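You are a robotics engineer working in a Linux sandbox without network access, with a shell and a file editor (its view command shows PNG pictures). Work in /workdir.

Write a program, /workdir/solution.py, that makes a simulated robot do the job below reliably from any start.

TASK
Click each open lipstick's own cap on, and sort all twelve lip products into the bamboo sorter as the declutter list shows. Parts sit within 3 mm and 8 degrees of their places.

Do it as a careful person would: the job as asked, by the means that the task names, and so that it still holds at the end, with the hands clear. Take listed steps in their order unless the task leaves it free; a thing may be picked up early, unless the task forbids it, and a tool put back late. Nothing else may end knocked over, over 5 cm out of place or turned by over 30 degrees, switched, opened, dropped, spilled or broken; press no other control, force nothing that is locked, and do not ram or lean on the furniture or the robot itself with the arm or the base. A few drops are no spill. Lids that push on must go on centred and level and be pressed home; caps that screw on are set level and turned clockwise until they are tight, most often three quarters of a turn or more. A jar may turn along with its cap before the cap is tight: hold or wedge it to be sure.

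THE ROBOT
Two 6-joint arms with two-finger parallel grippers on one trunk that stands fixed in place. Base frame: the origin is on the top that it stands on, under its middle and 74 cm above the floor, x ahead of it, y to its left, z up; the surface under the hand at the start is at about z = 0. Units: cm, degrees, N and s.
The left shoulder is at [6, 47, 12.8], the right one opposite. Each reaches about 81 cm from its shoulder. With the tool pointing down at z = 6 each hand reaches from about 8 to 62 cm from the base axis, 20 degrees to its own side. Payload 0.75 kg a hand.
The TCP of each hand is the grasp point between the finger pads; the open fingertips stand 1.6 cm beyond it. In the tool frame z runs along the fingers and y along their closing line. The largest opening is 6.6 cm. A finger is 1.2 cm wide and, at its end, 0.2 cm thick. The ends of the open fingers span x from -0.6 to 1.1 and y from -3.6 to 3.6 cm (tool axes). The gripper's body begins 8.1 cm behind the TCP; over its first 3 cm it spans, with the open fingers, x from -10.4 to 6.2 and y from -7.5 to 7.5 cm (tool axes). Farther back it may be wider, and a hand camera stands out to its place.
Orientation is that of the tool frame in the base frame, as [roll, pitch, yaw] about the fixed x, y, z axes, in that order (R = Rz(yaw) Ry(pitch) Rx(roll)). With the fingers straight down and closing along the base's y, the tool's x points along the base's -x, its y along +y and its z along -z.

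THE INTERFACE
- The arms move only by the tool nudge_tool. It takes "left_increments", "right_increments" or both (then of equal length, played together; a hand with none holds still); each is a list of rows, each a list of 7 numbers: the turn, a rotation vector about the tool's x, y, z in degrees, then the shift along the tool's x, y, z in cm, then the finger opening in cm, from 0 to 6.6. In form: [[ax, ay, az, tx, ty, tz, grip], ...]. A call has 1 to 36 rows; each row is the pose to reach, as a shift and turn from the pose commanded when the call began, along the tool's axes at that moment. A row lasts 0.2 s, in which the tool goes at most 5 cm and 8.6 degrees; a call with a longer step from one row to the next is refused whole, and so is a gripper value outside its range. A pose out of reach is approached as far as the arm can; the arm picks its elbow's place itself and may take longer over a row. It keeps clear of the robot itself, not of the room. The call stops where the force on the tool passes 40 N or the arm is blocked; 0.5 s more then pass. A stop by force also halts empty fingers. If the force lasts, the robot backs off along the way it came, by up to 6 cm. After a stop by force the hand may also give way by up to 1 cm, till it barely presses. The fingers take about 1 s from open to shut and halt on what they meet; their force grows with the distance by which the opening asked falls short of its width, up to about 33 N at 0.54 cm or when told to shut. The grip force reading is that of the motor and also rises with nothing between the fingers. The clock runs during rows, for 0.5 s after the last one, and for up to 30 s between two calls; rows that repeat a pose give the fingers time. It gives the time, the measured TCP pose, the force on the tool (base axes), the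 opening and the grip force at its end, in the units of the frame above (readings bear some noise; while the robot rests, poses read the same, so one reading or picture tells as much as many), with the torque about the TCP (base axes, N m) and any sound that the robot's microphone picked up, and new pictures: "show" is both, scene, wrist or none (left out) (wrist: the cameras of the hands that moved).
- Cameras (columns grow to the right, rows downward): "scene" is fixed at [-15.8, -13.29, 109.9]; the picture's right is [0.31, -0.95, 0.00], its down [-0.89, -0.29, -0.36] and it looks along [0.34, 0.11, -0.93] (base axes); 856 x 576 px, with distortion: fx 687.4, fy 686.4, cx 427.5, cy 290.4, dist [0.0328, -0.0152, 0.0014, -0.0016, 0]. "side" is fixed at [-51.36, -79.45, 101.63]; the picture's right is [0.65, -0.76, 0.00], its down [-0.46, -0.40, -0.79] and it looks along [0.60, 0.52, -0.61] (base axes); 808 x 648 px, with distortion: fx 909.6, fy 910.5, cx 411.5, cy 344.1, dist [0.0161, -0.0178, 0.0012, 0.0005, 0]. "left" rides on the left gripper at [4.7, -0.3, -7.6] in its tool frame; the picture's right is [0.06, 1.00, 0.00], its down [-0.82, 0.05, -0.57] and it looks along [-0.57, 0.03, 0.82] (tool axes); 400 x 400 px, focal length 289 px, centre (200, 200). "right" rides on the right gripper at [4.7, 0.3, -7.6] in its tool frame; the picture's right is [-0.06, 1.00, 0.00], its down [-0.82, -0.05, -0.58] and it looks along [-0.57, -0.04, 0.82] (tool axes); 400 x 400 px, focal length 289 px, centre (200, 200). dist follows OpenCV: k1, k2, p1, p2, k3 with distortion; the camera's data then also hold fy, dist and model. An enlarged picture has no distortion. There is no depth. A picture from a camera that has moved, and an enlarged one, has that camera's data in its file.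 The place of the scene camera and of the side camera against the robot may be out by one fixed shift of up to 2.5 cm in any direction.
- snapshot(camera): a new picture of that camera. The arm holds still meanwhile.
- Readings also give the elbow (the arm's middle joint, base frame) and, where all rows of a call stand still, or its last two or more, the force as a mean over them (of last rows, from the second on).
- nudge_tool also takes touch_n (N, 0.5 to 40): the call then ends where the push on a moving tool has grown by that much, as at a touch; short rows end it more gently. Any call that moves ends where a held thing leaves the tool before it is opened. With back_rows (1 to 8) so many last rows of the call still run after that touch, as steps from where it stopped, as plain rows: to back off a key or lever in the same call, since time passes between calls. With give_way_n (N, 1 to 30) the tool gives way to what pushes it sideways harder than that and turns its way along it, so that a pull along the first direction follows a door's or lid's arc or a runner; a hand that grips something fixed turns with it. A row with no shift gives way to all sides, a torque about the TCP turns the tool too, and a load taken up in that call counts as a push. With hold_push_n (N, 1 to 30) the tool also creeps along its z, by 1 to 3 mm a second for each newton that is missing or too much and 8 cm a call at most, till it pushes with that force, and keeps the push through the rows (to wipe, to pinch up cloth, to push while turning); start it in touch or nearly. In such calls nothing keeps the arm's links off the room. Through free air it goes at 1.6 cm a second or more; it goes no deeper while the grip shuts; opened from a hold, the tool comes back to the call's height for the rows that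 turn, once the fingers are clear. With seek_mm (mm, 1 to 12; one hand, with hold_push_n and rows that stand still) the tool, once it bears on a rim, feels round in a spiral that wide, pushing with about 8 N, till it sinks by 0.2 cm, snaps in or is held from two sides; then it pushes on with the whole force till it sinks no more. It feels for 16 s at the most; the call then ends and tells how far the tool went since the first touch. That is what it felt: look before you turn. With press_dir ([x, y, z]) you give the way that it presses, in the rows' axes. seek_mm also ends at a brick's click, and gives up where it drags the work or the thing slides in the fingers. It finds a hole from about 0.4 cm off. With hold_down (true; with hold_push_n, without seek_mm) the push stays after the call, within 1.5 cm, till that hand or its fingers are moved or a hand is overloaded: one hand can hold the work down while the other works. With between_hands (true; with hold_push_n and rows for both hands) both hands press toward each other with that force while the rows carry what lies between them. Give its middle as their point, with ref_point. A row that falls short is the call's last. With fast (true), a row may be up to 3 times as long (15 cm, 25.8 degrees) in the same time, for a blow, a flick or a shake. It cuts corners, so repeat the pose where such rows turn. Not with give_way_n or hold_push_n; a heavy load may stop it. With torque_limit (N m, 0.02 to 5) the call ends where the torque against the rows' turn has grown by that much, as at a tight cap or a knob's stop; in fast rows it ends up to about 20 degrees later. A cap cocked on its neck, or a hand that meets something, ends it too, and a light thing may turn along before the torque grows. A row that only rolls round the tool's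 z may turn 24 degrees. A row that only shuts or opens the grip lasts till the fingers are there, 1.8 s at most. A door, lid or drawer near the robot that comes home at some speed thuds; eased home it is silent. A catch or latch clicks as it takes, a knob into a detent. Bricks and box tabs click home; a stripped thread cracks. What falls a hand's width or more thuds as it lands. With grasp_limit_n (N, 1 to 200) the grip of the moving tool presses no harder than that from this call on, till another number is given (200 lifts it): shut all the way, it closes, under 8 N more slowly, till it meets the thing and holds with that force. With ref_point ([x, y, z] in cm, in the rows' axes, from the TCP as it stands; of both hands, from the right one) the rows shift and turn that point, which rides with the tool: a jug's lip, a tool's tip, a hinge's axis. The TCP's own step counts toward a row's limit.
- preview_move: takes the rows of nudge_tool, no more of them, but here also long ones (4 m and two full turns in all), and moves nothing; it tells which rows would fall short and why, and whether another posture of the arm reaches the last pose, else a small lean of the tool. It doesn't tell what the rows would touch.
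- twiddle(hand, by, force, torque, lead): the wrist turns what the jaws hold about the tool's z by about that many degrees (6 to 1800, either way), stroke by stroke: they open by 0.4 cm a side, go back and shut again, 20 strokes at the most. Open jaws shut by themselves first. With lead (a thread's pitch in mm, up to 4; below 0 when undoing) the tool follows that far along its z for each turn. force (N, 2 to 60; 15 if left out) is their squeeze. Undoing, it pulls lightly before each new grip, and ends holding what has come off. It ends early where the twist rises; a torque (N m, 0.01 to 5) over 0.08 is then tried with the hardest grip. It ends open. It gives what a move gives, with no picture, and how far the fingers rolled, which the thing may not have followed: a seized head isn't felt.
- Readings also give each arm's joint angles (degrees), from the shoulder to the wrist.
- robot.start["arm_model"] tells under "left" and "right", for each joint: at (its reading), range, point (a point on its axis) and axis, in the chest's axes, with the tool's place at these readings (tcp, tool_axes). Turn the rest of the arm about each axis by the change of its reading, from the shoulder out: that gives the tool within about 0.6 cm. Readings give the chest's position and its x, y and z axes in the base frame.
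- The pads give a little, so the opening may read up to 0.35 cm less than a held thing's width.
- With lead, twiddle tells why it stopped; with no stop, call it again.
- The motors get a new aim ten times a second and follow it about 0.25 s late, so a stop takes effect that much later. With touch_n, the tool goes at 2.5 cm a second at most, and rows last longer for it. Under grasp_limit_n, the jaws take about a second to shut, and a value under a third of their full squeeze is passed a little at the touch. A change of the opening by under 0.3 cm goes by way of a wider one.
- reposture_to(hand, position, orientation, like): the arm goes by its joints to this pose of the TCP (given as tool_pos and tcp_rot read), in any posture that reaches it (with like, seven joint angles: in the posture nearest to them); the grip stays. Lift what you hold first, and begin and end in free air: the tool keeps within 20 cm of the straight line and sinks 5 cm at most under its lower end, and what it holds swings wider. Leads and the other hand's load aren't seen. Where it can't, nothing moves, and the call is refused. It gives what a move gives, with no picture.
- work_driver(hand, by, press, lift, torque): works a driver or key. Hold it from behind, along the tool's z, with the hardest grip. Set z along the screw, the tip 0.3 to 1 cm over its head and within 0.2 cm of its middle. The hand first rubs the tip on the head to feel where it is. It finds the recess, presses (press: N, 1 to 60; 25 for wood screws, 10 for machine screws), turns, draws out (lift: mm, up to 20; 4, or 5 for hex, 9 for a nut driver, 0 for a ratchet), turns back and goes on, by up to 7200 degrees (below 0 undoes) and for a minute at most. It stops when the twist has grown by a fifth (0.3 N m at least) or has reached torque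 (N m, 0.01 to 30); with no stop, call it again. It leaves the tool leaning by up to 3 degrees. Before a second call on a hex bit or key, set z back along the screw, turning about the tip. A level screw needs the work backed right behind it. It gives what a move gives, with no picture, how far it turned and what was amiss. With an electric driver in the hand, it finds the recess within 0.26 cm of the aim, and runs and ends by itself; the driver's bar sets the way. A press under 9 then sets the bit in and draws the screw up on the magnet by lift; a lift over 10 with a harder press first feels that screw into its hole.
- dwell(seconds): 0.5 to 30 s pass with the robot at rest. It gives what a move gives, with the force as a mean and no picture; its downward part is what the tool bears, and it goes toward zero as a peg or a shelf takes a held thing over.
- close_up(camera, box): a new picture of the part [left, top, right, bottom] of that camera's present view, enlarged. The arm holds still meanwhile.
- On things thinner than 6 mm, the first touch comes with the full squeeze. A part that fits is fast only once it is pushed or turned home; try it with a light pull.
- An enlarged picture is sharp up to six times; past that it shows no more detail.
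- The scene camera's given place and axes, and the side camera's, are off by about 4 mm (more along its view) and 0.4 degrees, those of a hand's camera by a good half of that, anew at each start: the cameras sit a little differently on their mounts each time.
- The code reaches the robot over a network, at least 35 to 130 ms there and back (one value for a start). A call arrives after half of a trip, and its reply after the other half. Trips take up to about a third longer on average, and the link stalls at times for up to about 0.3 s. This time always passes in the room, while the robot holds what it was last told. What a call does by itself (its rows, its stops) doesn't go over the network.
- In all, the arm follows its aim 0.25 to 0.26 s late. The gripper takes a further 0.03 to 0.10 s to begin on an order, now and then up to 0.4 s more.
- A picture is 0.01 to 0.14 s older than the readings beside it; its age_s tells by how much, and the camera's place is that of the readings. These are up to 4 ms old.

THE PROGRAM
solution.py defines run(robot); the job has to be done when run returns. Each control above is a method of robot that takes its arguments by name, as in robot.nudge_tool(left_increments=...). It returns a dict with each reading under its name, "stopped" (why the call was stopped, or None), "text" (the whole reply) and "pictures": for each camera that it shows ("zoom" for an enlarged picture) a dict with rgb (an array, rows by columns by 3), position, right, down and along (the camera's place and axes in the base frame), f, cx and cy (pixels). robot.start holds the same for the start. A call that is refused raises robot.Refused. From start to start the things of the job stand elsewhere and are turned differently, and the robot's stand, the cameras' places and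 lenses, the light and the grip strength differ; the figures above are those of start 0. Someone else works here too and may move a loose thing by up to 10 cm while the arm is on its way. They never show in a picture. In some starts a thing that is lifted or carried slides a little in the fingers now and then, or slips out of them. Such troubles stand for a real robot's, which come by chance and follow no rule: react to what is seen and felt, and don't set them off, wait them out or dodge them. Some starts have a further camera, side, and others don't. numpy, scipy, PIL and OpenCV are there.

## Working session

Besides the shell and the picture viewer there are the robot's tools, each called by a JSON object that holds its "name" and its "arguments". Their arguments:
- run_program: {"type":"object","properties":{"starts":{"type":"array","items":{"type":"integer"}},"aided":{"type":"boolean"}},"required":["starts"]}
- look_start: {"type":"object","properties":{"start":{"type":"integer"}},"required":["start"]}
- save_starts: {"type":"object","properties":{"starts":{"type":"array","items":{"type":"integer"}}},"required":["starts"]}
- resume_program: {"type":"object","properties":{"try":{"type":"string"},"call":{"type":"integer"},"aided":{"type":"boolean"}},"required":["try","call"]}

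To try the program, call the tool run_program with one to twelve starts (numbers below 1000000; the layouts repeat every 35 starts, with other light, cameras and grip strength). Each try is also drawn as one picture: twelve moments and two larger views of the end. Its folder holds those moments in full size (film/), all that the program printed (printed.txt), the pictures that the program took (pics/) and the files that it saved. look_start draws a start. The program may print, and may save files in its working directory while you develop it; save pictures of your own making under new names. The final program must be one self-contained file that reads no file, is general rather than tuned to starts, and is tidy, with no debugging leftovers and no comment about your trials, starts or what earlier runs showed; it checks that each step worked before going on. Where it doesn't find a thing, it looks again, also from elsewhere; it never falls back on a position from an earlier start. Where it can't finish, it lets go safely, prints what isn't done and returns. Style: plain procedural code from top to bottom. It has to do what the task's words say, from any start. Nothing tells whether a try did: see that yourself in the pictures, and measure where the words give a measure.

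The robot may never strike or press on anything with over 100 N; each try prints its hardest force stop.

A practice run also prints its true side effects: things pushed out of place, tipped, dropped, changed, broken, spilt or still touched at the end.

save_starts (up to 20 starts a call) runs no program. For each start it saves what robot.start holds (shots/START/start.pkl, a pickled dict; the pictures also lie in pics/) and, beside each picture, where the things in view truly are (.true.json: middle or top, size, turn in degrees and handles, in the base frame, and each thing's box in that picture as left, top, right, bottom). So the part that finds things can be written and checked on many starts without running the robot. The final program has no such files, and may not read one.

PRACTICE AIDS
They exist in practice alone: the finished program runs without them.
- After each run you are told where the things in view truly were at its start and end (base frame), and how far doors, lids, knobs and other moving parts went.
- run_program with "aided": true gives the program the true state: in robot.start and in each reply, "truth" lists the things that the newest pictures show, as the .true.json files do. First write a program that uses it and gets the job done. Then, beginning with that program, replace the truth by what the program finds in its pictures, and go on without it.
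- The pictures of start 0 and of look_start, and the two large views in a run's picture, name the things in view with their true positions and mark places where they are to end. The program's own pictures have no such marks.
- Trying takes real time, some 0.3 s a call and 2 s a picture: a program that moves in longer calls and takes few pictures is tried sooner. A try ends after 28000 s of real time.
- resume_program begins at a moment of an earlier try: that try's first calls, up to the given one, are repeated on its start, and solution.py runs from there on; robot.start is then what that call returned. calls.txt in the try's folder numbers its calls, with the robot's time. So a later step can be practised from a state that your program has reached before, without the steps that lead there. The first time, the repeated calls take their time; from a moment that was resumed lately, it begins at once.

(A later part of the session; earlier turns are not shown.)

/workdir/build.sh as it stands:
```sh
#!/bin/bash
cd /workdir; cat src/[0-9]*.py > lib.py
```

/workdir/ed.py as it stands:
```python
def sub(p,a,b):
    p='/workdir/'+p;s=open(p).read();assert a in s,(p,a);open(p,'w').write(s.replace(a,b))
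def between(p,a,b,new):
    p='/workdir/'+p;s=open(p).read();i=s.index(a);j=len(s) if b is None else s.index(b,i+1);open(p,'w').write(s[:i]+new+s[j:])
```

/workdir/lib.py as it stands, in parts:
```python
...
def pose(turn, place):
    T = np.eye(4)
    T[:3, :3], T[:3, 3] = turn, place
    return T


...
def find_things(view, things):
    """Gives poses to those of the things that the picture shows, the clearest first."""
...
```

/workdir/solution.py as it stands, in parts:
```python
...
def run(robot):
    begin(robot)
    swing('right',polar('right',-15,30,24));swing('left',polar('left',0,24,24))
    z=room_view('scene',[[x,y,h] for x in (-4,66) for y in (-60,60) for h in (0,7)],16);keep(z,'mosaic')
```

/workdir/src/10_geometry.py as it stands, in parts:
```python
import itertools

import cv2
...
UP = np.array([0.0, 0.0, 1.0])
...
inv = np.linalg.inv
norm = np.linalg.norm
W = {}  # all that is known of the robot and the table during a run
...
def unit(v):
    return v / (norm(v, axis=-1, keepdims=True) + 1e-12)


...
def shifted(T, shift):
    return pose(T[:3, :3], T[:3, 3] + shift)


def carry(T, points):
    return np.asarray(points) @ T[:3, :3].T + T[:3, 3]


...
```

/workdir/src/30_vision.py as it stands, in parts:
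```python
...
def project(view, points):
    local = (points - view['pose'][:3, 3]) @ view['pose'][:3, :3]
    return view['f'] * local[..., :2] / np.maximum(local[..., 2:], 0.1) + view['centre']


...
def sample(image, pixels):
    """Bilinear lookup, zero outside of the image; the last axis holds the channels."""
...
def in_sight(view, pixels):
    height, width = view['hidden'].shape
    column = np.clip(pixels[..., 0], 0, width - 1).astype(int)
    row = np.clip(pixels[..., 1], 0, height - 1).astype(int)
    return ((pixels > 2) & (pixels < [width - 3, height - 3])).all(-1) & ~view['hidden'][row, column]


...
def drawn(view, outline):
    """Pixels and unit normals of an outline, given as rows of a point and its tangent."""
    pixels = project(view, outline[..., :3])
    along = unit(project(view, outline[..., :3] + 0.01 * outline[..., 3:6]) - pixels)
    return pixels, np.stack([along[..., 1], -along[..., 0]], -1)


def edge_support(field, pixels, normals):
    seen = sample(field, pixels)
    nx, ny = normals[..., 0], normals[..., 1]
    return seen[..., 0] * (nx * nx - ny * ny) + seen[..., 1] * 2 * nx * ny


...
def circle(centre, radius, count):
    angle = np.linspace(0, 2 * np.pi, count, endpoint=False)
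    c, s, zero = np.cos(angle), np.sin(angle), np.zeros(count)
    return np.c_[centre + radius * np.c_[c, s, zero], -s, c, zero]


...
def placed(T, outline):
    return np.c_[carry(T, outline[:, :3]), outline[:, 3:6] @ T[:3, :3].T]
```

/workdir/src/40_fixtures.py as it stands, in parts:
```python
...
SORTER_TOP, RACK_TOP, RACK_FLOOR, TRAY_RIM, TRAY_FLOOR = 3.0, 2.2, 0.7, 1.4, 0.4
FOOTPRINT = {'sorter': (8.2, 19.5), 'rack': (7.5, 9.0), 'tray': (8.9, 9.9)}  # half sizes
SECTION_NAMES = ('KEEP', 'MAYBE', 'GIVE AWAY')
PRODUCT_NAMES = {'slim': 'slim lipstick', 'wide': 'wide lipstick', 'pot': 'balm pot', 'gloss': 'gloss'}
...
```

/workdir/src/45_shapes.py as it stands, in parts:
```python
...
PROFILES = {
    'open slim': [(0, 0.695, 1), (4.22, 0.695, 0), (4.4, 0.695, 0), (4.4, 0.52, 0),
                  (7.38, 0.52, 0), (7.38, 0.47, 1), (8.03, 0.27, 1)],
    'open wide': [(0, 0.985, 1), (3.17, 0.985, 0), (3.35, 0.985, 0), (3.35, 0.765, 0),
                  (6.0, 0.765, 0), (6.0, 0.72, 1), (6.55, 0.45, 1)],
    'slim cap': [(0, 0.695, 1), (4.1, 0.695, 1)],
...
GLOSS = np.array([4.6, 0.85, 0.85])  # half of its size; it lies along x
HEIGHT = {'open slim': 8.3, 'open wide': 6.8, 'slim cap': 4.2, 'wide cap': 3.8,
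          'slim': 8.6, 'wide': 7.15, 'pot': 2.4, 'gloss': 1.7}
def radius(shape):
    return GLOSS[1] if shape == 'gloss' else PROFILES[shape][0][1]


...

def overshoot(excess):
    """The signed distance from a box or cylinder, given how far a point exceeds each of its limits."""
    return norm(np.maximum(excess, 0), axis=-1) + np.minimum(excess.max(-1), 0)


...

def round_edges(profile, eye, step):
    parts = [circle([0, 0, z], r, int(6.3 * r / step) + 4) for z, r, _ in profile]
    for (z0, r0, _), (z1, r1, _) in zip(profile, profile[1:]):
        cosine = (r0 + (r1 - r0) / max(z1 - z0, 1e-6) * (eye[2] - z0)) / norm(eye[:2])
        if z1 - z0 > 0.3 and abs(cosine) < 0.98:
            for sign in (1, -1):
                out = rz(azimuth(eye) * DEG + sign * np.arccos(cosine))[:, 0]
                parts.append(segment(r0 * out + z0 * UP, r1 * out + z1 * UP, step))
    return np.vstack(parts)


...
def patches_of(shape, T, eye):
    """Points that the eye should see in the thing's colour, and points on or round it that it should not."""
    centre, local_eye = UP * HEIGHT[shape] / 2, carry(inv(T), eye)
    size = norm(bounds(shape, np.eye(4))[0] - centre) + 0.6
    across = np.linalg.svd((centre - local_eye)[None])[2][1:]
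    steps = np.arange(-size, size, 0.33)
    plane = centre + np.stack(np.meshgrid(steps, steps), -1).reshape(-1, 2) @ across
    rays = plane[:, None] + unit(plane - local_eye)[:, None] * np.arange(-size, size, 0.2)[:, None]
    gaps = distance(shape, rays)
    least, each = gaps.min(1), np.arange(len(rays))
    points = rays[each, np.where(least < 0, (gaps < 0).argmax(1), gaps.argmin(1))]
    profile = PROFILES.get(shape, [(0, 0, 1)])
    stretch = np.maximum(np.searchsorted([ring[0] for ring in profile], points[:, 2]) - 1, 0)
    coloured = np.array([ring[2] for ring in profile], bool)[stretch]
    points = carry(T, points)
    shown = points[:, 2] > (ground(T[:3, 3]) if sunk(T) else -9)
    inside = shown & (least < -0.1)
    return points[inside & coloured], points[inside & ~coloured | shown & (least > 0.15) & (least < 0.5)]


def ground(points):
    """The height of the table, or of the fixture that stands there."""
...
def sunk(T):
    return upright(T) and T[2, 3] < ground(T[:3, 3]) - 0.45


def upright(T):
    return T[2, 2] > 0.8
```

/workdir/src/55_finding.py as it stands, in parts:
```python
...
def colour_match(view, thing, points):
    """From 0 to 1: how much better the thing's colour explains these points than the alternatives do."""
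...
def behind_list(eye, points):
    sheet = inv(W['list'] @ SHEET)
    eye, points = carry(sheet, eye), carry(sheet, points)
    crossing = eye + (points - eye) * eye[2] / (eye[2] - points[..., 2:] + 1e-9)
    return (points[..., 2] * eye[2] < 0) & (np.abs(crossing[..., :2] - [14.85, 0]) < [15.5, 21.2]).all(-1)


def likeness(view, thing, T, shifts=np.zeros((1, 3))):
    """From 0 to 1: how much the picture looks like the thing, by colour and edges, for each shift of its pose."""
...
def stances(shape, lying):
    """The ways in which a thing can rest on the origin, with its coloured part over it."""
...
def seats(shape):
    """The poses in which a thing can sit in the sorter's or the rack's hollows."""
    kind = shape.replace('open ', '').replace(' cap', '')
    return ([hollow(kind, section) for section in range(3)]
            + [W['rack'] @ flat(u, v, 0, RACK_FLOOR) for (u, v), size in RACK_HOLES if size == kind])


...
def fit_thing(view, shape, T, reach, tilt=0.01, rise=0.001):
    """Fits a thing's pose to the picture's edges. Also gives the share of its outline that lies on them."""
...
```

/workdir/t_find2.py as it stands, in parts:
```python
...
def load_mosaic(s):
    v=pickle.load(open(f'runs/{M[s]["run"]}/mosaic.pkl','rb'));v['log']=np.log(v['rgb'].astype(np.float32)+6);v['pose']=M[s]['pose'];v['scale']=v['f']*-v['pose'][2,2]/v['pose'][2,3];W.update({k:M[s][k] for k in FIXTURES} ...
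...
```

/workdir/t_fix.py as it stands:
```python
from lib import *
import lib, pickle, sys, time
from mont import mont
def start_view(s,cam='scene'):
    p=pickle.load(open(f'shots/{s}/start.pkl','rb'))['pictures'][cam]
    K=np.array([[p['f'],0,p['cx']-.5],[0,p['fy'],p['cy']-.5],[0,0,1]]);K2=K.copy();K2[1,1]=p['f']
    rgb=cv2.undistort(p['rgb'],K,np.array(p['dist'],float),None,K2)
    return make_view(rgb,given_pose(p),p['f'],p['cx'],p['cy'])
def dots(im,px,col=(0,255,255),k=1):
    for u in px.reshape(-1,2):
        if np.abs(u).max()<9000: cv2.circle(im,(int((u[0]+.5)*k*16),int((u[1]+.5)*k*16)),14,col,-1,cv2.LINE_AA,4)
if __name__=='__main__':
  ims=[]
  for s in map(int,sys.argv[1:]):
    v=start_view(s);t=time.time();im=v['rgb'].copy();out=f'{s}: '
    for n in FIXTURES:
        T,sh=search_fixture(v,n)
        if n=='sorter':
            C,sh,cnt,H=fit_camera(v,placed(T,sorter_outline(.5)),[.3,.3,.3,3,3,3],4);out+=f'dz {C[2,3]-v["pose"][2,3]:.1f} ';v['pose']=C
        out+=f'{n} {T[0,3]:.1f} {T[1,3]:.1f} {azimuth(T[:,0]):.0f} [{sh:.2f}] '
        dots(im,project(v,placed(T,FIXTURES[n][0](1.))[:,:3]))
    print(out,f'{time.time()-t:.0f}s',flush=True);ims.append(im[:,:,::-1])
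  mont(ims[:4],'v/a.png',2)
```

```bash
cd /workdir; cat src/55_finding.py; cat t_find.py t_find2.py; cat ed.py
```

```text
# ---------------------------------------------------------------------------
# Finding the things
# ---------------------------------------------------------------------------

CLEAR, FAINT = 0.55, 0.15  # likeness


def read_list(view):
    """Makes the things from the list: each entry's icon gives the colour, its column the section."""
    W['paper'] = np.median(sample(view['rgb'], project(view, carry(W['list'] @ SHEET, [
        [up, column + 5.8, 0] for up in range(5, 22) for column in COLUMNS]))), 0)
    spread = np.stack(np.meshgrid(*[np.linspace(-1, 1, 5)] * 2, 0), -1).reshape(-1, 3)
    for (section, column), (kind, (up, left, half)) in itertools.product(enumerate(COLUMNS), ICONS.items()):
        points = carry(W['list'] @ SHEET, spread * [*half, 0] + [up, column + left, 0])
        colour = np.median(sample(view['rgb'], project(view, points)), 0)
        name = f'the {SECTION_NAMES[section]} {PRODUCT_NAMES[kind]}'
        thing = {'name': name, 'shape': kind, 'kind': kind, 'section': section, 'colour': colour, 'pose': None, 'refuted': []}
        W['things'].append(thing)
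        if kind in ('slim', 'wide'):
            cap = dict(thing, name=name + "'s cap", shape=kind + ' cap', refuted=[])
            thing.update(shape='open ' + kind, cap=cap)
            W['things'].append(cap)


def table_colour(view):
    points = np.stack(np.meshgrid(np.arange(8, 60, 1.0), np.arange(-50, 50, 1.0), 0), -1).reshape(-1, 3)
    pixels = project(view, points[(ground(points) == 0) & ~behind_list(view['pose'][:3, 3], points)])
    colours = sample(view['rgb'], pixels[in_sight(view, pixels)])
    colours = colours[colours.max(1) > 60]
    return np.median(colours, 0) if len(colours) > 30 else W['table_colour']


def tone(rgb):
    """Hue, as a complex number that is zero for the list's paper, and brightness."""
    rgb = np.asarray(rgb, np.float32) * (150 / W['paper']).astype(np.float32) + 10
    total = rgb.sum(-1)
    return rgb @ np.exp(2j * np.pi * np.arange(3) / 3).astype(np.complex64) / total, total


def colour_gap(hues, light, colour):
    """How far pixels are from a colour, which glare may make both brighter and paler."""
    hue, own_light = tone(colour)
    relative = hues * np.conj(hue) / abs(hue)
    palest = abs(hue) * np.clip(0.85 * own_light / light, 0.3, 1)
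    return np.hypot(relative.imag, 0.55 * (relative.real - np.clip(relative.real, palest, abs(hue))))


def prepare_search(view):
    """Adds the layers in which things are searched for: tones, the gap to plain backgrounds, and edges."""
    gain, shrink = W['table_colour'] / table_colour(view), 1.5 / view['scale']
    small = cv2.resize(view['rgb'], None, fx=shrink, fy=shrink, interpolation=cv2.INTER_AREA)
    backdrop = cv2.resize(cv2.medianBlur(small, 11), view['rgb'].shape[1::-1])
    hues, light = tone(cv2.GaussianBlur(view['rgb'], (0, 0), 1.0) * gain.astype(np.float32))
    plain = np.min([abs(hues - hue) for hue in (0, tone(W['table_colour'])[0], tone(backdrop * gain)[0])], 0)
    view['tones'] = np.dstack([hues.real, hues.imag, light, plain]).astype(np.float32)
    view['field'] = edge_field(view, max(1, 0.09 * view['scale']))
    view['busy'] = cv2.GaussianBlur(norm(view['field'], axis=2), (0, 0), 0.6 * view['scale'])


def colour_match(view, thing, points):
    """From 0 to 1: how much better the thing's colour explains these points than the alternatives do."""
    real, imaginary, light, plain = np.moveaxis(sample(view['tones'], project(view, points)), -1, 0)
    gaps = {other['section']: colour_gap(real + 1j * imaginary, light + 1, other['colour'])
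            for other in W['things'] if other['kind'] == thing['kind'] and 'cap' not in other['shape']}
    gap = gaps.pop(thing['section'])
    lead = np.min([plain, *gaps.values()], 0) - gap
    return np.exp(-(gap / 0.15) ** 2) * (0.5 + 0.5 * np.tanh(lead / 0.025))


def behind_list(eye, points):
    sheet = inv(W['list'] @ SHEET)
    eye, points = carry(sheet, eye), carry(sheet, points)
    crossing = eye + (points - eye) * eye[2] / (eye[2] - points[..., 2:] + 1e-9)
    return (points[..., 2] * eye[2] < 0) & (np.abs(crossing[..., :2] - [14.85, 0]) < [15.5, 21.2]).all(-1)


def likeness(view, thing, T, shifts=np.zeros((1, 3))):
    """From 0 to 1: how much the picture looks like the thing, by colour and edges, for each shift of its pose."""
    eye = view['pose'][:3, 3]
    edges = outline_of(thing['shape'], T, eye, 0.3)
    coloured, other = (colour_match(view, thing, points + shifts[:, None]).sum(1) / max(1, len(points))
                       for points in patches_of(thing['shape'], T, eye))
    support = edge_support(view['field'], project(view, edges[:, :3] + shifts[:, None]), drawn(view, edges)[1])
    return np.sqrt(coloured) * (1 - 0.6 * other) * np.minimum(support / 0.8, 1).mean(1)


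def stances(shape, lying):
    """The ways in which a thing can rest on the origin, with its coloured part over it."""
    if shape == 'gloss':
        return [] if lying else [flat(0, 0, yaw) for yaw in range(0, 180, 6)]
    if not lying:
        return [np.eye(4)]
    level = pose(ry(90 * DEG), [-1.8 if 'open' in shape else -HEIGHT[shape] / 2, 0, radius(shape)])
    return [flat(0, 0, yaw) @ level for yaw in range(0, 360 if 'open' in shape else 180, 9)]


def seats(shape):
    """The poses in which a thing can sit in the sorter's or the rack's hollows."""
    kind = shape.replace('open ', '').replace(' cap', '')
    return ([hollow(kind, section) for section in range(3)]
            + [W['rack'] @ flat(u, v, 0, RACK_FLOOR) for (u, v), size in RACK_HOLES if size == kind])


def hollow(kind, section):
    u, v = HOLLOWS[kind]
    return W['sorter'] @ flat(u, v + SECTIONS[section], 90, HOLLOW_FLOOR[kind])


def sightings_of(view, thing, lying):
    """The likeliest poses of a thing in the picture, each as (likeness, pose)."""
    shape, eye, turns = thing['shape'], view['pose'][:3, 3], stances(thing['shape'], lying)
    spots = np.stack(np.meshgrid(np.arange(-8, 76, 0.25), np.arange(-66, 66, 0.25), 0), -1).reshape(-1, 3)
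    spots[:, 2] = ground(spots)
    probes = spots + UP * (2 * radius(shape) if lying else HEIGHT[shape] - 0.2)
    busy = sample(view['busy'], project(view, probes))[:, 0] * ~behind_list(eye, probes)
    spots, probes, busy = (array[busy > 0.03] for array in (spots, probes, busy))
    strength = colour_match(view, thing, probes) * np.minimum(busy / 0.2, 1)
    spots = spots[np.argsort(-strength)[:min(5000 if len(turns) == 1 else 1000, (strength > 0.25).sum())]]
    found, cells = [], np.c_[spots[:, :2] // (0.15 * eye[2]), spots[:, 2]]
    for cell in np.unique(cells, axis=0):
        near = spots[(cells == cell).all(1)]
        for stance in turns:
            scores = likeness(view, thing, shifted(stance, near[0]), near - near[0])
            found += [(scores[i], shifted(stance, near[i])) for i in np.argsort(-scores)[:20]]
    distinct = []
    for _, T in sorted(found, key=lambda item: -item[0]):
        if len(distinct) < 5 and all(norm(T[:3, 3] - other[:3, 3]) > 1.5 for other in distinct):
            distinct.append(T)
    poses = [fit_thing(view, shape, T, 0.25)[0] for T in distinct]
    if not lying:
        poses = [T for T in poses if all(norm(T[:2, 3] - seat[:2, 3]) > 1.2 for seat in seats(shape))] + seats(shape)
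    return [(likeness(view, thing, T)[0], T) for T in poses]


def spine(shape, T):
    """Points along a thing's length."""
    if shape == 'gloss':
        return carry(T, np.outer(np.linspace(-3.8, 3.8, 9), [1, 0, 0]) + UP * GLOSS[2])
    return carry(T, np.outer(np.linspace(0.5, HEIGHT[shape] - 0.5, 9), UP))


def claimed(view, thing, T):
    """Whether the thing, at T, would be in the place of another one or in its part of the picture."""
    points = spine(thing['shape'], T)
    for other in W['things']:
        if other is not thing and other['pose'] is not None:
            local, eye = carry(inv(other['pose']), points), carry(inv(other['pose']), view['pose'][:3, 3])
            gaps = distance(other['shape'], local[:, None] + unit(eye - local)[:, None] * np.arange(-9, 9.1, 0.5)[:, None])
            if gaps[:, 18].min() < 0.5 * radius(thing['shape']) or (gaps.min(1) < 0).mean() > 0.6:
                return True
    return False


def find_things(view, things):
    """Gives poses to those of the things that the picture shows, the clearest first."""
    prepare_search(view)
    options = [(score, T, thing) for thing in things for score, T in sightings_of(view, thing, False)]
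    assign(view, options, CLEAR)
    options += [(score, T, thing) for thing in things if thing['pose'] is None and thing['shape'] not in ('gloss', 'pot')
                for score, T in sightings_of(view, thing, True)]
    assign(view, options, FAINT)


def assign(view, options, least):
    for score, T, thing in sorted(options, key=lambda option: -option[0]):
        refuted = any(norm(T[:3, 3] - place) < 1 for place in thing['refuted'])
        if score > least and thing['pose'] is None and not refuted and not claimed(view, thing, T):
            thing.update(pose=T, score=score)


def fit_thing(view, shape, T, reach, tilt=0.01, rise=0.001):
    """Fits a thing's pose to the picture's edges. Also gives the share of its outline that lies on them."""
    centre, scale = middle(shape, T), pixels_per_cm(view, T[:3, 3])
    outline = outline_of(shape, T, view['pose'][:3, 3], max(0.08, 3 / scale))
    yaw = 0.01 if shape != 'gloss' and upright(T) else 4

    def moved(x):
        return shifted(twist(x), centre) @ pose(np.eye(3), -centre)

    x, share, count, _ = fit_edges(view, lambda x: drawn(view, placed(moved(x), outline)),
                                   [tilt, tilt, yaw, reach, reach, rise], np.geomspace(max(reach * scale, 3), max(2, 0.035 * scale), 5))
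    return moved(x) @ T, share * min(1, count / (0.4 * len(outline)))
from t_fix import *
np.set_printoptions(linewidth=200,suppress=True,precision=2)
A=pickle.load(open('allt.pkl','rb'));F=pickle.load(open('fix.pkl','rb'))
NAMES={('slim',0):'slim wine lipstick',('slim',1):'slim sand lipstick',('slim',2):'slim tangerine lipstick',('wide',0):'toffee lipstick',('wide',1):'magenta lipstick',('wide',2):'grape lipstick',('pot',0):'lemon balm pot',('pot',1):'blueberry balm pot',('pot',2):'lime balm pot',('gloss',0):'square aqua gloss',('gloss',1):'square ruby gloss',('gloss',2):'square amber gloss'}
def tname(t): return NAMES[t['kind'],t['section']]+(' cap' if 'cap' in t['shape'] else '')
def short(t): return tname(t).replace('slim ','').replace(' lipstick','').replace('square ','').replace(' balm pot','').replace(' gloss','').replace(' cap','C')
def load_start(s):
    v=start_view(s);v['pose']=F[s]['pose'];W.update({k:F[s][k] for k in FIXTURES});W['things']=[];read_list(v);W['table_colour']=table_colour(v);return v
if __name__=='__main__':
  for s in map(int,sys.argv[1:]):
    v=load_start(s);t0=time.time();out=[]
    for t in W['things']:
        f=sightings_of(v,t,False);tr=A[s].get(tname(t))
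        out.append(short(t)+':'+','.join(f'{sc:.2f}'+('' if tr is None else '*' if norm(middle(t['shape'],T)-tr['centre'])<.8 else '') for sc,T in f[:2])+('?' if tr is None else ''))
    print(s,f'{time.time()-t0:.0f}s',' '.join(out),flush=True)
from t_find import *
M=pickle.load(open('mos.pkl','rb'))
def load_mosaic(s):
    v=pickle.load(open(f'runs/{M[s]["run"]}/mosaic.pkl','rb'));v['log']=np.log(v['rgb'].astype(np.float32)+6);v['pose']=M[s]['pose'];v['scale']=v['f']*-v['pose'][2,2]/v['pose'][2,3];W.update({k:M[s][k] for k in FIXTURES});W['things']=[];read_list(v);W['table_colour']=table_colour(v);return v
if __name__=='__main__':
  for s in map(int,sys.argv[1:]):
    v=load_mosaic(s);t0=time.time();out=[];find_things(v,W['things'])
    for t in W['things']:
        tr=A[s].get(tname(t))
        if t['pose'] is None: out.append(short(t)+':NONE');continue
        out.append(short(t)[:3]+'C'*('cap' in t['shape'])+f':{t["score"]*100:.0f}'+('' if tr is None or norm(middle(t['shape'],t['pose'])-tr['centre'])<.5 else f'WRONG{middle(t["shape"],t["pose"])}')+('' if upright(t['pose']) else 'L'))
    print(s,f'{time.time()-t0:.0f}s',' '.join(out),flush=True)
def sub(p,a,b):
    p='/workdir/'+p;s=open(p).read();assert a in s,(p,a);open(p,'w').write(s.replace(a,b))
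def between(p,a,b,new):
    p='/workdir/'+p;s=open(p).read();i=s.index(a);j=len(s) if b is None else s.index(b,i+1);open(p,'w').write(s[:i]+new+s[j:])
```

View /workdir/start0/pics/000_scene.png

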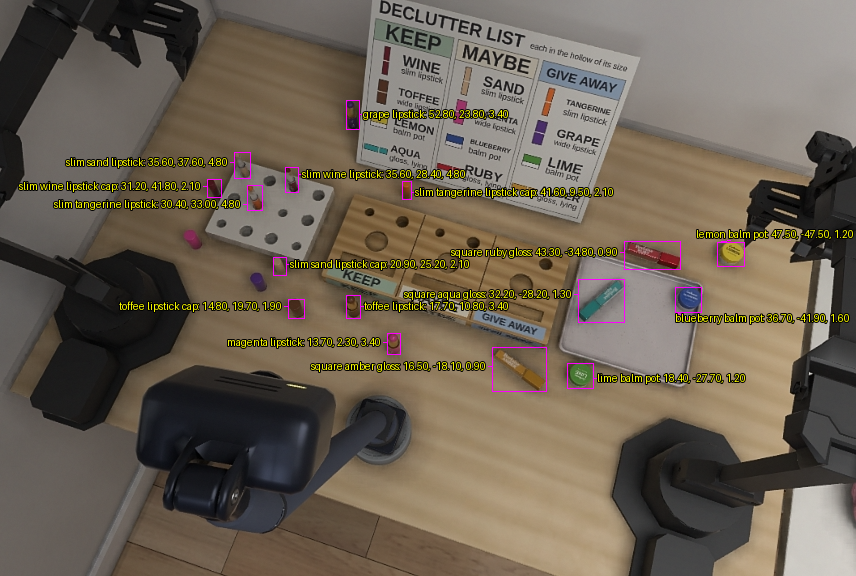

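```bash
cd /workdir; cat m1.py m4.py; ls runs/008_start0 runs/009_start0 | head -120 | tr '\n' ' '; cat mont.py; cat t_fix.py
```

```text
from t_fix import *
np.set_printoptions(linewidth=200,suppress=True,precision=2)
A=pickle.load(open('allt.pkl','rb'))
def ld(k,run='008_start0'):
    v=pickle.load(open(f'runs/{run}/{k}.pkl','rb'));v['log']=np.log(v['rgb'].astype(np.float32)+6);return v
def show(v,px,k=2):
    im=cv2.resize(v['rgb'],None,fx=k,fy=k,interpolation=cv2.INTER_CUBIC);dots(im,px,(0,255,255),k);return im[:,:,::-1]
if __name__=='__main__':
  for n,t in A[0].items(): print(n,t)
  ims=[]
  for k,shape,pos in [('slim','slim',[35.6,28.4,.7]),('slim2','slim',[30.4,33,.7]),('wide','wide',[17.7,10.8,0]),('wide2','wide',[17.7,10.8,0]),('cap','slim cap',[20.9,25.2,0]),('cap2','wide cap',[14.8,19.7,0]),('pot','pot',[18.4,-27.7,0]),('pot2','pot',[18.4,-27.7,0])]:
    v=ld(k);T=pose(np.eye(3),pos)
    for it in range(2):
        o=round_outline(PROFILES[shape],carry(inv(T),v['pose'][:3,3]),.12)
        x,sh,c,H=fit_edges(v,lambda x:drawn(v,placed(shifted(T,x),o)),[.3,.3,.3],[25,15,10,6,4] if it==0 else [6,4]);T=shifted(T,x)
    print(k,T[:3,3],sh,v['f']);ims.append(show(v,drawn(v,placed(T,o))[0]))
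  mont(ims,'v/a.png',4,.6)
from m3 import *
import m3
old=m3.series
m3.series=lambda k:[ld(k,'009_start0')] if '_' in k else old(k)
def S(k,pos): return [(f'{k}_{i}',pos) for i in range(4)]
lip=lambda p:[(0,p[0],0),(p[1],p[0],0),(p[2],p[0],0),(p[2],p[3],0),(p[4],p[3],0),(p[4],p[5],0),(p[6],p[7],0)]
ims=go(S('slim',[35.5,28.4,.7])+[('8slim',[35.5,28.4,.7]),('8slim2',[30.3,33,.7])],lip,[.7,4.2,4.4,.52,7.4,.46,8.1,.27],[.0001,.2,.001,.05,.3,.05,.3,.05],2)[3:]
ims+=go(S('wide',[17.5,10.7,0])+S('wide2',[17.5,10.7,0]),lip,[1,3.3,3.5,.78,6.1,.7,6.7,.45],[.0001,.2,.2,.05,.3,.05,.3,.05])[3:8:2]
cap=lambda p:[(0,p[0],0),(p[1],p[0],0)]
ims+=go(S('cap',[31.1,41.8,0])+[('8cap',[20.7,25.2,0])],cap,[.7,4.2],[.0001,.2])[3:]
ims+=go(S('pot',[18.2,-27.7,0])+[('8pot2',[18.2,-27.7,0])],lambda p:[(0,p[0],0),(p[1],p[0],0),(p[2],p[0],0)],[1.8,1.2,2.3],[.0001,.2,.2])[3:]
Wk=pickle.load(open('runs/008_start0/W.pkl','rb'))
for k,c,r in (('hole',[5.6,15.8,3],.78),('whole',[5.6,9.8,3],1.08)):
  v=ld(k+'_3','009_start0');C=carry(Wk['sorter'],c);C=C+slide_onto_edges(v,circle(C,r+.05,60),.6);C=at_height(v,project(v,C),3)
  s=150;a=np.arange(-1.33,1.33,1/s)*r/.9;e=unit((v['pose'][:3,3]-C)*[1,1,0]);P=C+a[None,:,None]*np.cross(UP,e)+a[:,None,None]*e
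  im=sample((255*(v['rgb']/255.)**.6).astype(np.uint8),project(v,P)).copy()
  for u in np.arange(-1.5,1.6,.1): cv2.line(im,(int(200+u*s*.9/r),195),(int(200+u*s*.9/r),205+10*(round(u*10)%5==0)),(255,0,0))
  ims.append(im[:400,:400,::-1])
mont(ims,'v/a.png',4,1.2)
runs/008_start0: W.pkl calls.txt cap.pkl cap2.pkl f2.pkl film film.png front.pkl g1.pkl g2.pkl gloss.pkl gloss2.pkl holes.pkl log.txt mosaic.pkl pics pot.pkl pot2.pkl printed.txt slim.pkl slim2.pkl slot.pkl solution.py wide.pkl wide2.pkl  runs/009_start0: calls.txt cap2_0.pkl cap2_1.pkl cap2_2.pkl cap2_3.pkl cap_0.pkl cap_1.pkl cap_2.pkl cap_3.pkl film film.png fl_0.5.pkl fl_1.5.pkl fl_3.pkl fl_4.5.pkl fl_6.6.pkl fr_0.5.pkl fr_1.5.pkl fr_3.pkl fr_4.5.pkl fr_6.6.pkl gloss_0.pkl gloss_1.pkl gloss_2.pkl gloss_3.pkl hole_0.pkl hole_1.pkl hole_2.pkl hole_3.pkl log.txt phole_0.pkl phole_1.pkl phole_2.pkl phole_3.pkl pics pot2_0.pkl pot2_1.pkl pot2_2.pkl pot2_3.pkl pot_0.pkl pot_1.pkl pot_2.pkl pot_3.pkl printed.txt slim2_0.pkl slim2_1.pkl slim2_2.pkl slim2_3.pkl slim_0.pkl slim_1.pkl slim_2.pkl slim_3.pkl slot_0.pkl slot_1.pkl slot_2.pkl slot_3.pkl solution.py wcap2_0.pkl wcap2_1.pkl wcap2_2.pkl wcap2_3.pkl wcap_0.pkl wcap_1.pkl wcap_2.pkl wcap_3.pkl whole_0.pkl whole_1.pkl whole_2.pkl whole_3.pkl wide2_0.pkl wide2_1.pkl wide2_2.pkl wide2_3.pkl wide_0.pkl wide_1.pkl wide_2.pkl wide_3.pkl import sys, cv2, numpy as np
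def mont(files, out, cols, scale=1.0):
    ims=[cv2.imread(f) if isinstance(f,str) else f for f in files]
    ims=[cv2.resize(i,None,fx=scale,fy=scale,interpolation=cv2.INTER_AREA if scale<1 else cv2.INTER_CUBIC) for i in ims]
    h=max(i.shape[0] for i in ims); w=max(i.shape[1] for i in ims)
    rows=(len(ims)+cols-1)//cols
    M=np.zeros((rows*h,cols*w,3),np.uint8)
    for k,i in enumerate(ims):
        M[(k//cols)*h:(k//cols)*h+i.shape[0],(k%cols)*w:(k%cols)*w+i.shape[1]]=i
    cv2.imwrite(out,M)
if __name__=='__main__':
    mont(sys.argv[4:],sys.argv[1],int(sys.argv[2]),float(sys.argv[3]))
from lib import *
import lib, pickle, sys, time
from mont import mont
def start_view(s,cam='scene'):
    p=pickle.load(open(f'shots/{s}/start.pkl','rb'))['pictures'][cam]
    K=np.array([[p['f'],0,p['cx']-.5],[0,p['fy'],p['cy']-.5],[0,0,1]]);K2=K.copy();K2[1,1]=p['f']
    rgb=cv2.undistort(p['rgb'],K,np.array(p['dist'],float),None,K2)
    return make_view(rgb,given_pose(p),p['f'],p['cx'],p['cy'])
def dots(im,px,col=(0,255,255),k=1):
    for u in px.reshape(-1,2):
        if np.abs(u).max()<9000: cv2.circle(im,(int((u[0]+.5)*k*16),int((u[1]+.5)*k*16)),14,col,-1,cv2.LINE_AA,4)
if __name__=='__main__':
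  ims=[]
  for s in map(int,sys.argv[1:]):
    v=start_view(s);t=time.time();im=v['rgb'].copy();out=f'{s}: '
    for n in FIXTURES:
        T,sh=search_fixture(v,n)
        if n=='sorter':
            C,sh,cnt,H=fit_camera(v,placed(T,sorter_outline(.5)),[.3,.3,.3,3,3,3],4);out+=f'dz {C[2,3]-v["pose"][2,3]:.1f} ';v['pose']=C
        out+=f'{n} {T[0,3]:.1f} {T[1,3]:.1f} {azimuth(T[:,0]):.0f} [{sh:.2f}] '
        dots(im,project(v,placed(T,FIXTURES[n][0](1.))[:,:3]))
    print(out,f'{time.time()-t:.0f}s',flush=True);ims.append(im[:,:,::-1])
  mont(ims[:4],'v/a.png',2)
```

View /workdir/start0/pics/000_left.png

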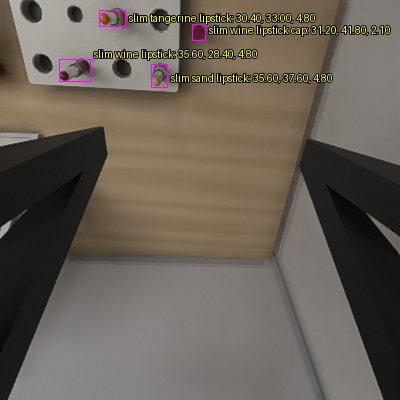

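```bash
cd /workdir; export OMP_NUM_THREADS=1 OPENBLAS_NUM_THREADS=1; cat t_find3.py; python3 - <<'E'
import cProfile,pstats
from t_find2 import *
v=load_mosaic(4);print(v['rgb'].shape,v['scale'])
cProfile.run("find_things(v,W['things'])",'/tmp/p')
pstats.Stats('/tmp/p').sort_stats('cumtime').print_stats(16)
E
```

```text
from t_find2 import *
ims=[]
for s in M:
    v=load_mosaic(s);prepare_search(v);t=[t for t in W['things'] if short(t)=='sandC'][0];tr=A[s][tname(t)]
    T=flat(*tr['centre'][:2],0);T=fit_thing(v,'slim cap',T,.25)[0]
    a,b=patches_of('slim cap',T,v['pose'][:3,3]);e=outline_of('slim cap',T,v['pose'][:3,3],.3)
    ta,tb=[np.median(sample(v['tones'],project(v,p)),0) for p in (a,b)];h,l=tone(t['colour'])
    print(s,'in',ta*[100,100,1,100],'out',tb*[100,100,1,100],'icon',np.array([h.real*100,h.imag*100,l]),'table',np.array([100*tone(W['table_colour'])[0]]),'%.2f %.2f'%(colour_match(v,t,a).mean(),colour_match(v,t,b).mean()),'edge %.2f'%edge_support(v['field'],*drawn(v,e)).mean(),likeness(v,t,T))
    c=project(v,middle('slim cap',T));im=cv2.resize(cv2.getRectSubPix(v['rgb'],(80,80),tuple(c)),None,fx=2.6,fy=2.6,interpolation=cv2.INTER_CUBIC);ims.append(im[:,:,::-1])
mont(ims,'v/a.png',9)
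(2124, 1775, 3) 15.324790381253187
Mon Dec 21 20:12:42 2026    /tmp/p

         5981830 function calls in 93.802 seconds

   Ordered by: cumulative time
   List reduced from 250 to 16 due to restriction <16>

   ncalls  tottime  percall  cumtime  percall filename:lineno(function)
        1    0.000    0.000   93.802   93.802 {built-in method builtins.exec}
        1    0.000    0.000   93.801   93.801 <string>:1(<module>)
        1    0.037    0.037   93.801   93.801 /workdir/lib.py:910(find_things)
       20    0.521    0.026   89.312    4.466 /workdir/lib.py:865(sightings_of)
     3344    0.824    0.000   79.192    0.024 /workdir/lib.py:833(likeness)
     3344    8.644    0.003   42.255    0.013 /workdir/lib.py:580(patches_of)
     6944    3.603    0.001   31.590    0.005 /workdir/lib.py:546(distance)
   148137   22.526    0.000   22.526    0.000 {method 'reduce' of 'numpy.ufunc' objects}
     6944    2.337    0.000   20.134    0.003 /workdir/lib.py:541(overshoot)
     3444    0.973    0.000   16.882    0.005 /workdir/lib.py:571(outline_of)
    10032    0.914    0.000   16.061    0.002 /workdir/lib.py:837(<genexpr>)
     6708    2.608    0.000   16.010    0.002 /workdir/lib.py:816(colour_match)
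     6945    0.068    0.000   11.879    0.002 {method 'max' of 'numpy.ndarray' objects}
     2505    0.602    0.000    7.348    0.003 /workdir/lib.py:555(round_edges)
```

```bash
cd /workdir; export OMP_NUM_THREADS=1 OPENBLAS_NUM_THREADS=1; python3 - <<'E'
from ed import *
between('src/45_shapes.py','def overshoot','def round_edges','''def overshoot(*excesses):
    """The signed distance from a box or cylinder, given how far points exceed each of its limits."""
    outside = np.sqrt(sum(np.maximum(excess, 0) ** 2 for excess in excesses))
    return outside + np.minimum(functools.reduce(np.maximum, excesses), 0)


def box_distance(points, half):
    return overshoot(*(np.abs(points[..., i]) - half[i] for i in range(3)))


def distance(shape, points):
    """From points in the thing's frame to its surface; below zero inside."""
    if shape == 'gloss':
        return box_distance(points - UP * GLOSS[2], GLOSS)
    heights, radii, _ = zip(*PROFILES[shape])
    x, y, z = np.moveaxis(points, -1, 0)
    return overshoot(np.sqrt(x * x + y * y) - np.interp(z, heights, radii), np.abs(z - heights[-1] / 2) - heights[-1] / 2)


''')
sub('src/10_geometry.py','import itertools\n','import functools\nimport itertools\n')
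sub('src/45_shapes.py','''    rays = plane[:, None] + unit(plane - local_eye)[:, None] * np.arange(-size, size, 0.2)[:, None]
''','''    plane = plane[distance(shape, plane[:, None] + unit(plane - local_eye)[:, None] * steps[::3, None]).min(1) < 0.8]
    rays = plane[:, None] + unit(plane - local_eye)[:, None] * np.arange(-size, size, 0.2)[:, None]
''')
sub('src/55_finding.py','''    return np.hypot(relative.imag, 0.55 * (relative.real - np.clip(relative.real, palest, abs(hue))))
''','''    darker = np.maximum(0.55 - light / own_light, 0)
    return np.sqrt(relative.imag ** 2 + 0.3 * (relative.real - np.clip(relative.real, palest, abs(hue))) ** 2 + 0.5 * darker ** 2)
''')
between('src/55_finding.py','def sightings_of','def spine','''def plausibility(T):
    """How likely a loose thing is to be there: seldom on top of the sorter or the rack, never over their hollows."""
    place = T[:3, 3]
    if sunk(T):
        return 1.0
    if (np.abs(carry(inv(W['sorter']), place)[:2] - TABLE[0]) > TABLE[1]).any():
        return 0.0
    return (1.0 if upright(T) else 0.9) * (0.6 if ground(place) > TRAY_FLOOR else 1.0)


def sightings_of(view, thing, lying):
    """The likeliest poses of a thing in the picture, each as (likeness, pose)."""
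    shape, eye, turns = thing['shape'], view['pose'][:3, 3], stances(thing['shape'], lying)
    probes = view['spots'] + UP * (2 * radius(shape) if lying else HEIGHT[shape] - 0.2)
    busy = sample(view['busy'], project(view, probes))[:, 0] * ~behind_list(eye, probes)
    spots, probes, busy = (array[busy > 0.03] for array in (view['spots'], probes, busy))
    strength = colour_match(view, thing, probes) * np.minimum(busy / 0.2, 1)
    spots = spots[np.argsort(-strength)[:min(5000 if len(turns) == 1 else 800, (strength > 0.25).sum())]]
    cells = np.c_[spots[:, :2] // (0.15 * eye[2]), spots[:, 2]]
    found, firsts = [], np.sort(np.unique(cells, axis=0, return_index=True)[1])
    for cell in cells[firsts[:max(7, 60 // max(1, len(turns)))]]:
        near = spots[(cells == cell).all(1)]
        for stance in turns:
            scores = likeness(view, thing, shifted(stance, near[0]), near - near[0])
            found += [(scores[i], shifted(stance, near[i])) for i in np.argsort(-scores)[:20]]
    distinct = []
    for _, T in sorted(found, key=lambda item: -item[0])[:200]:
        if len(distinct) < 5 and all(norm(T[:3, 3] - other[:3, 3]) > 1.5 for other in distinct):
            distinct.append(T)
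    poses = [fit_thing(view, shape, T, 0.25)[0] for T in distinct]
    if not lying:
        poses = [T for T in poses if all(norm(T[:2, 3] - seat[:2, 3]) > 1.2 for seat in seats(shape))] + seats(shape)
    return [(likeness(view, thing, T)[0] * plausibility(T), T) for T in poses]


''')
sub('src/55_finding.py','''    view['field'] = edge''','''    spots = np.stack(np.meshgrid(np.arange(-8, 76, 0.25), np.arange(-66, 66, 0.25), 0), -1).reshape(-1, 3)
    spots = spots[(np.abs(carry(inv(W['sorter']), spots)[:, :2] - TABLE[0]) < TABLE[1]).all(1)]
    spots[:, 2] = ground(spots)
    view['spots'] = spots[in_sight(view, project(view, spots + UP * 2))]
    view['field'] = edge''')
sub('src/40_fixtures.py',"SECTION_NAMES =","TABLE = np.array([[-2, -1.3], [39, 59]])  # its middle and half size, from the sorter\nSECTION_NAMES =")
E
./build.sh; (python3 t_find2.py 0 4 7 11 15 > /tmp/a.txt & python3 t_find2.py 24 27 33 34 > /tmp/b.txt; wait); cat /tmp/a.txt /tmp/b.txt
```

```text
0 32s win:58 winC:71 tof:62 tofC:67 lem:95 aqu:81 san:31 sanC:49 mag:75 magC:84 blu:88 rub:69 tan:68 tanC:82 gra:70 graC:78 lim:92 amb:68
4 33s win:57 winC:72 tof:63 tofC:74 lem:97 aqu:64 san:37 sanC:17WRONG[28.21 -2.73  3.7 ]L mag:74 magC:86 blu:95 rub:73 tan:61 tanC:74 gra:63 graC:85 lim:96 amb:67
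7 40s win:45 winC:70 tof:58 tofC:75 lem:84 aqu:79 san:33 sanC:34 mag:33 magC:67 blu:92 rub:70 tan:62 tanC:70 gra:55 graC:67 lim:83 amb:70
11 35s win:62 winC:69 tof:65 tofC:73 lem:84 aqu:75 san:38 sanC:42 mag:47L magC:82 blu:98 rub:68 tan:65 tanC:86 gra:44L graC:81 lim:94 amb:60
15 41s win:44 winC:72 toffee:NONE tofC:84 lem:94 aqu:69 san:39 sanC:44 mag:68 magC:86 blu:96 rub:71 tan:42 tanC:81 gra:63 graC:77 lim:90 amb:68
24 35s win:65 winC:73 tof:64 tofC:71 lem:93 aqu:68WRONG[ 22.05 -42.81   0.85] san:31 sanC:24WRONG[5.23 2.27 2.1 ] mag:67L magC:84 blu:93 rub:66 tan:71 tanC:88 gra:61 graC:76 lim:90 amb:63
27 38s win:55 winC:66 tof:56 tofC:68 lem:93 aqu:65 san:31 sanC:40 mag:76 magC:88 blu:91 rub:63 tan:60 tanC:79 gra:74 graC:81 lim:88 amb:56
33 29s win:60 winC:70 tof:56 tofC:73 lem:86 aqu:75 san:32 sanC:21WRONG[ 25.97 -38.99   2.1 ] mag:65 magC:86 blu:98 rub:69 tan:63 tanC:86 gra:43L graC:72 lim:91 amb:66
34 33s win:59 winC:70 tof:61 tofC:71 lem:89 aqu:74 san:55 sanC:17WRONG[ 30.57 -16.5    5.1 ] mag:62 magC:92 blu:89 rub:68 tan:56 tanC:67L gra:49 graC:90 lim:89 amb:50WRONG[ 29.56 -40.31   1.25]
```

```bash
cd /workdir; export OMP_NUM_THREADS=1 OPENBLAS_NUM_THREADS=1; python3 t_find3.py
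```

```text
0 in [  9.75   5.64 349.99   2.05] out [  7.31   5.06 232.7    0.79] icon [  7.85   4.88 395.33] table [7.64+5.77j] 0.67 0.43 edge 0.65 [0.48]
4 in [  8.91   5.45 423.44   0.62] out [  7.68   5.38 363.39   0.95] icon [  8.84   4.71 389.69] table [8.69+5.76j] 0.50 0.43 edge 0.59 [0.38]
7 in [ 10.66   6.18 329.2    2.95] out [  7.43   5.31 360.52   0.37] icon [  7.81   4.76 397.46] table [6.93+5.15j] 0.70 0.43 edge 0.44 [0.34]
11 in [  9.79   5.56 386.55   2.26] out [  8.01   5.31 369.12   0.48] icon [  8.2    4.56 392.25] table [7.09+4.94j] 0.71 0.49 edge 0.57 [0.42]
15 in [  9.36   5.17 362.04   1.41] out [  8.     5.24 301.27   0.48] icon [  8.53   4.6  395.23] table [7.67+5.28j] 0.68 0.40 edge 0.57 [0.44]
24 in [ 10.18   5.91 307.11   1.58] out [  8.6    5.66 286.48   0.52] icon [  8.23   5.01 392.14] table [8.04+5.69j] 0.57 0.48 edge 0.56 [0.38]
27 in [  9.44   5.63 288.34   1.29] out [  8.26   5.76 239.5    0.64] icon [  8.84   5.44 395.57] table [8.24+5.94j] 0.56 0.33 edge 0.53 [0.4]
33 in [ 10.72   6.39 353.36   1.5 ] out [  8.43   5.63 309.03   0.63] icon [  8.59   4.9  388.17] table [9.23+6.29j] 0.55 0.47 edge 0.52 [0.34]
34 in [  8.51   4.78 395.44   2.31] out [  6.67   4.62 376.49   0.79] icon [  8.32   4.77 394.35] table [7.38+5.13j] 0.76 0.47 edge 0.32 [0.25]
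```

View /workdir/v/a.png

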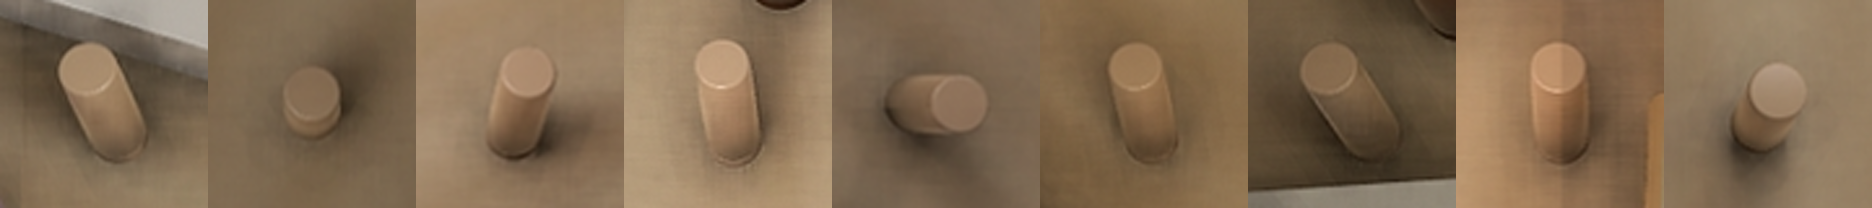

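```bash
cd /workdir; export OMP_NUM_THREADS=1 OPENBLAS_NUM_THREADS=1; python3 - <<'E'
from ed import *
sub('src/55_finding.py','''    strength = colour_match(view, thing, probes) * np.minimum(busy / 0.2, 1)
    spots = spots[np.argsort(-strength)[:min(5000 if len(turns) == 1 else 800, (strength > 0.25).sum())]]
''','''    strength = colour_match(view, thing, probes)
    spots, probes, busy, strength = (array[strength > 0.25] for array in (spots, probes, busy, strength))
    if len(turns) == 1 and len(spots) and 'open' not in shape:
        rim = placed(pose(np.eye(3), 0.12 * UP), circle([0, 0, 0], radius(shape), 12))
        support = edge_support(view['field'], *drawn(view, rim + np.c_[probes, 0 * probes][:, None]))
        busy = np.minimum(support, 0.6).mean(1) / 3
    spots = spots[np.argsort(-strength * np.minimum(busy / 0.2, 1))[:2500 if len(turns) == 1 else 800]]
''')
E
./build.sh; (python3 t_find2.py 0 4 7 11 15 > /tmp/a.txt & python3 t_find2.py 24 27 33 34 > /tmp/b.txt; wait); cat /tmp/a.txt /tmp/b.txt
```

```text
0 30s win:58 winC:71 tof:62 tofC:67 lem:95 aqu:81 san:31 sanC:49 mag:75 magC:84 blu:88 rub:69 tan:68 tanC:82 gra:70 graC:78 lim:92 amb:68
4 28s win:57 winC:72 tof:63 tofC:74 lem:97 aqu:64 san:37 sanC:38 mag:74 magC:86 blu:95 rub:73 tan:61 tanC:74 gra:63 graC:85 lim:96 amb:67
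7 41s win:45 winC:70 tof:58 tofC:75 lem:84 aqu:79 san:33 sanC:34 mag:33 magC:67 blu:92 rub:70 tan:62 tanC:70 gra:55 graC:67 lim:83 amb:70
11 36s win:62 winC:69 tof:65 tofC:73 lem:84 aqu:75 san:38 sanC:42 mag:47L magC:82 blu:98 rub:68 tan:65 tanC:86 gra:44L graC:81 lim:94 amb:60
15 40s win:44 winC:72 toffee:NONE tofC:84 lem:94 aqu:69 san:39 sanC:44 mag:68 magC:86 blu:96 rub:71 tan:42 tanC:81 gra:63 graC:77 lim:90 amb:68
24 33s win:65 winC:73 tof:64 tofC:71 lem:93 aqu:68WRONG[ 22.05 -42.81   0.85] san:31 sanC:38 mag:67L magC:84 blu:93 rub:66 tan:71 tanC:88 gra:61 graC:76 lim:90 amb:63
27 32s win:55 winC:66 tof:56 tofC:68 lem:93 aqu:65 san:31 sanC:40 mag:76 magC:88 blu:91 rub:63 tan:60 tanC:79 gra:74 graC:81 lim:88 amb:56
33 32s win:60 winC:70 tof:56 tofC:73 lem:86 aqu:75 san:32 sanC:26WRONG[25.45 -2.82  2.1 ] mag:65 magC:86 blu:98 rub:69 tan:63 tanC:86 gra:43L graC:72 lim:91 amb:66
34 31s win:59 winC:70 tof:61 tofC:71 lem:89 aqu:74 san:55 sanC:21WRONG[ 30.66 -16.25   5.1 ] mag:62 magC:92 blu:89 rub:68 tan:56 tanC:67L gra:49 graC:90 lim:89 amb:50WRONG[ 29.56 -40.31   1.25]
```

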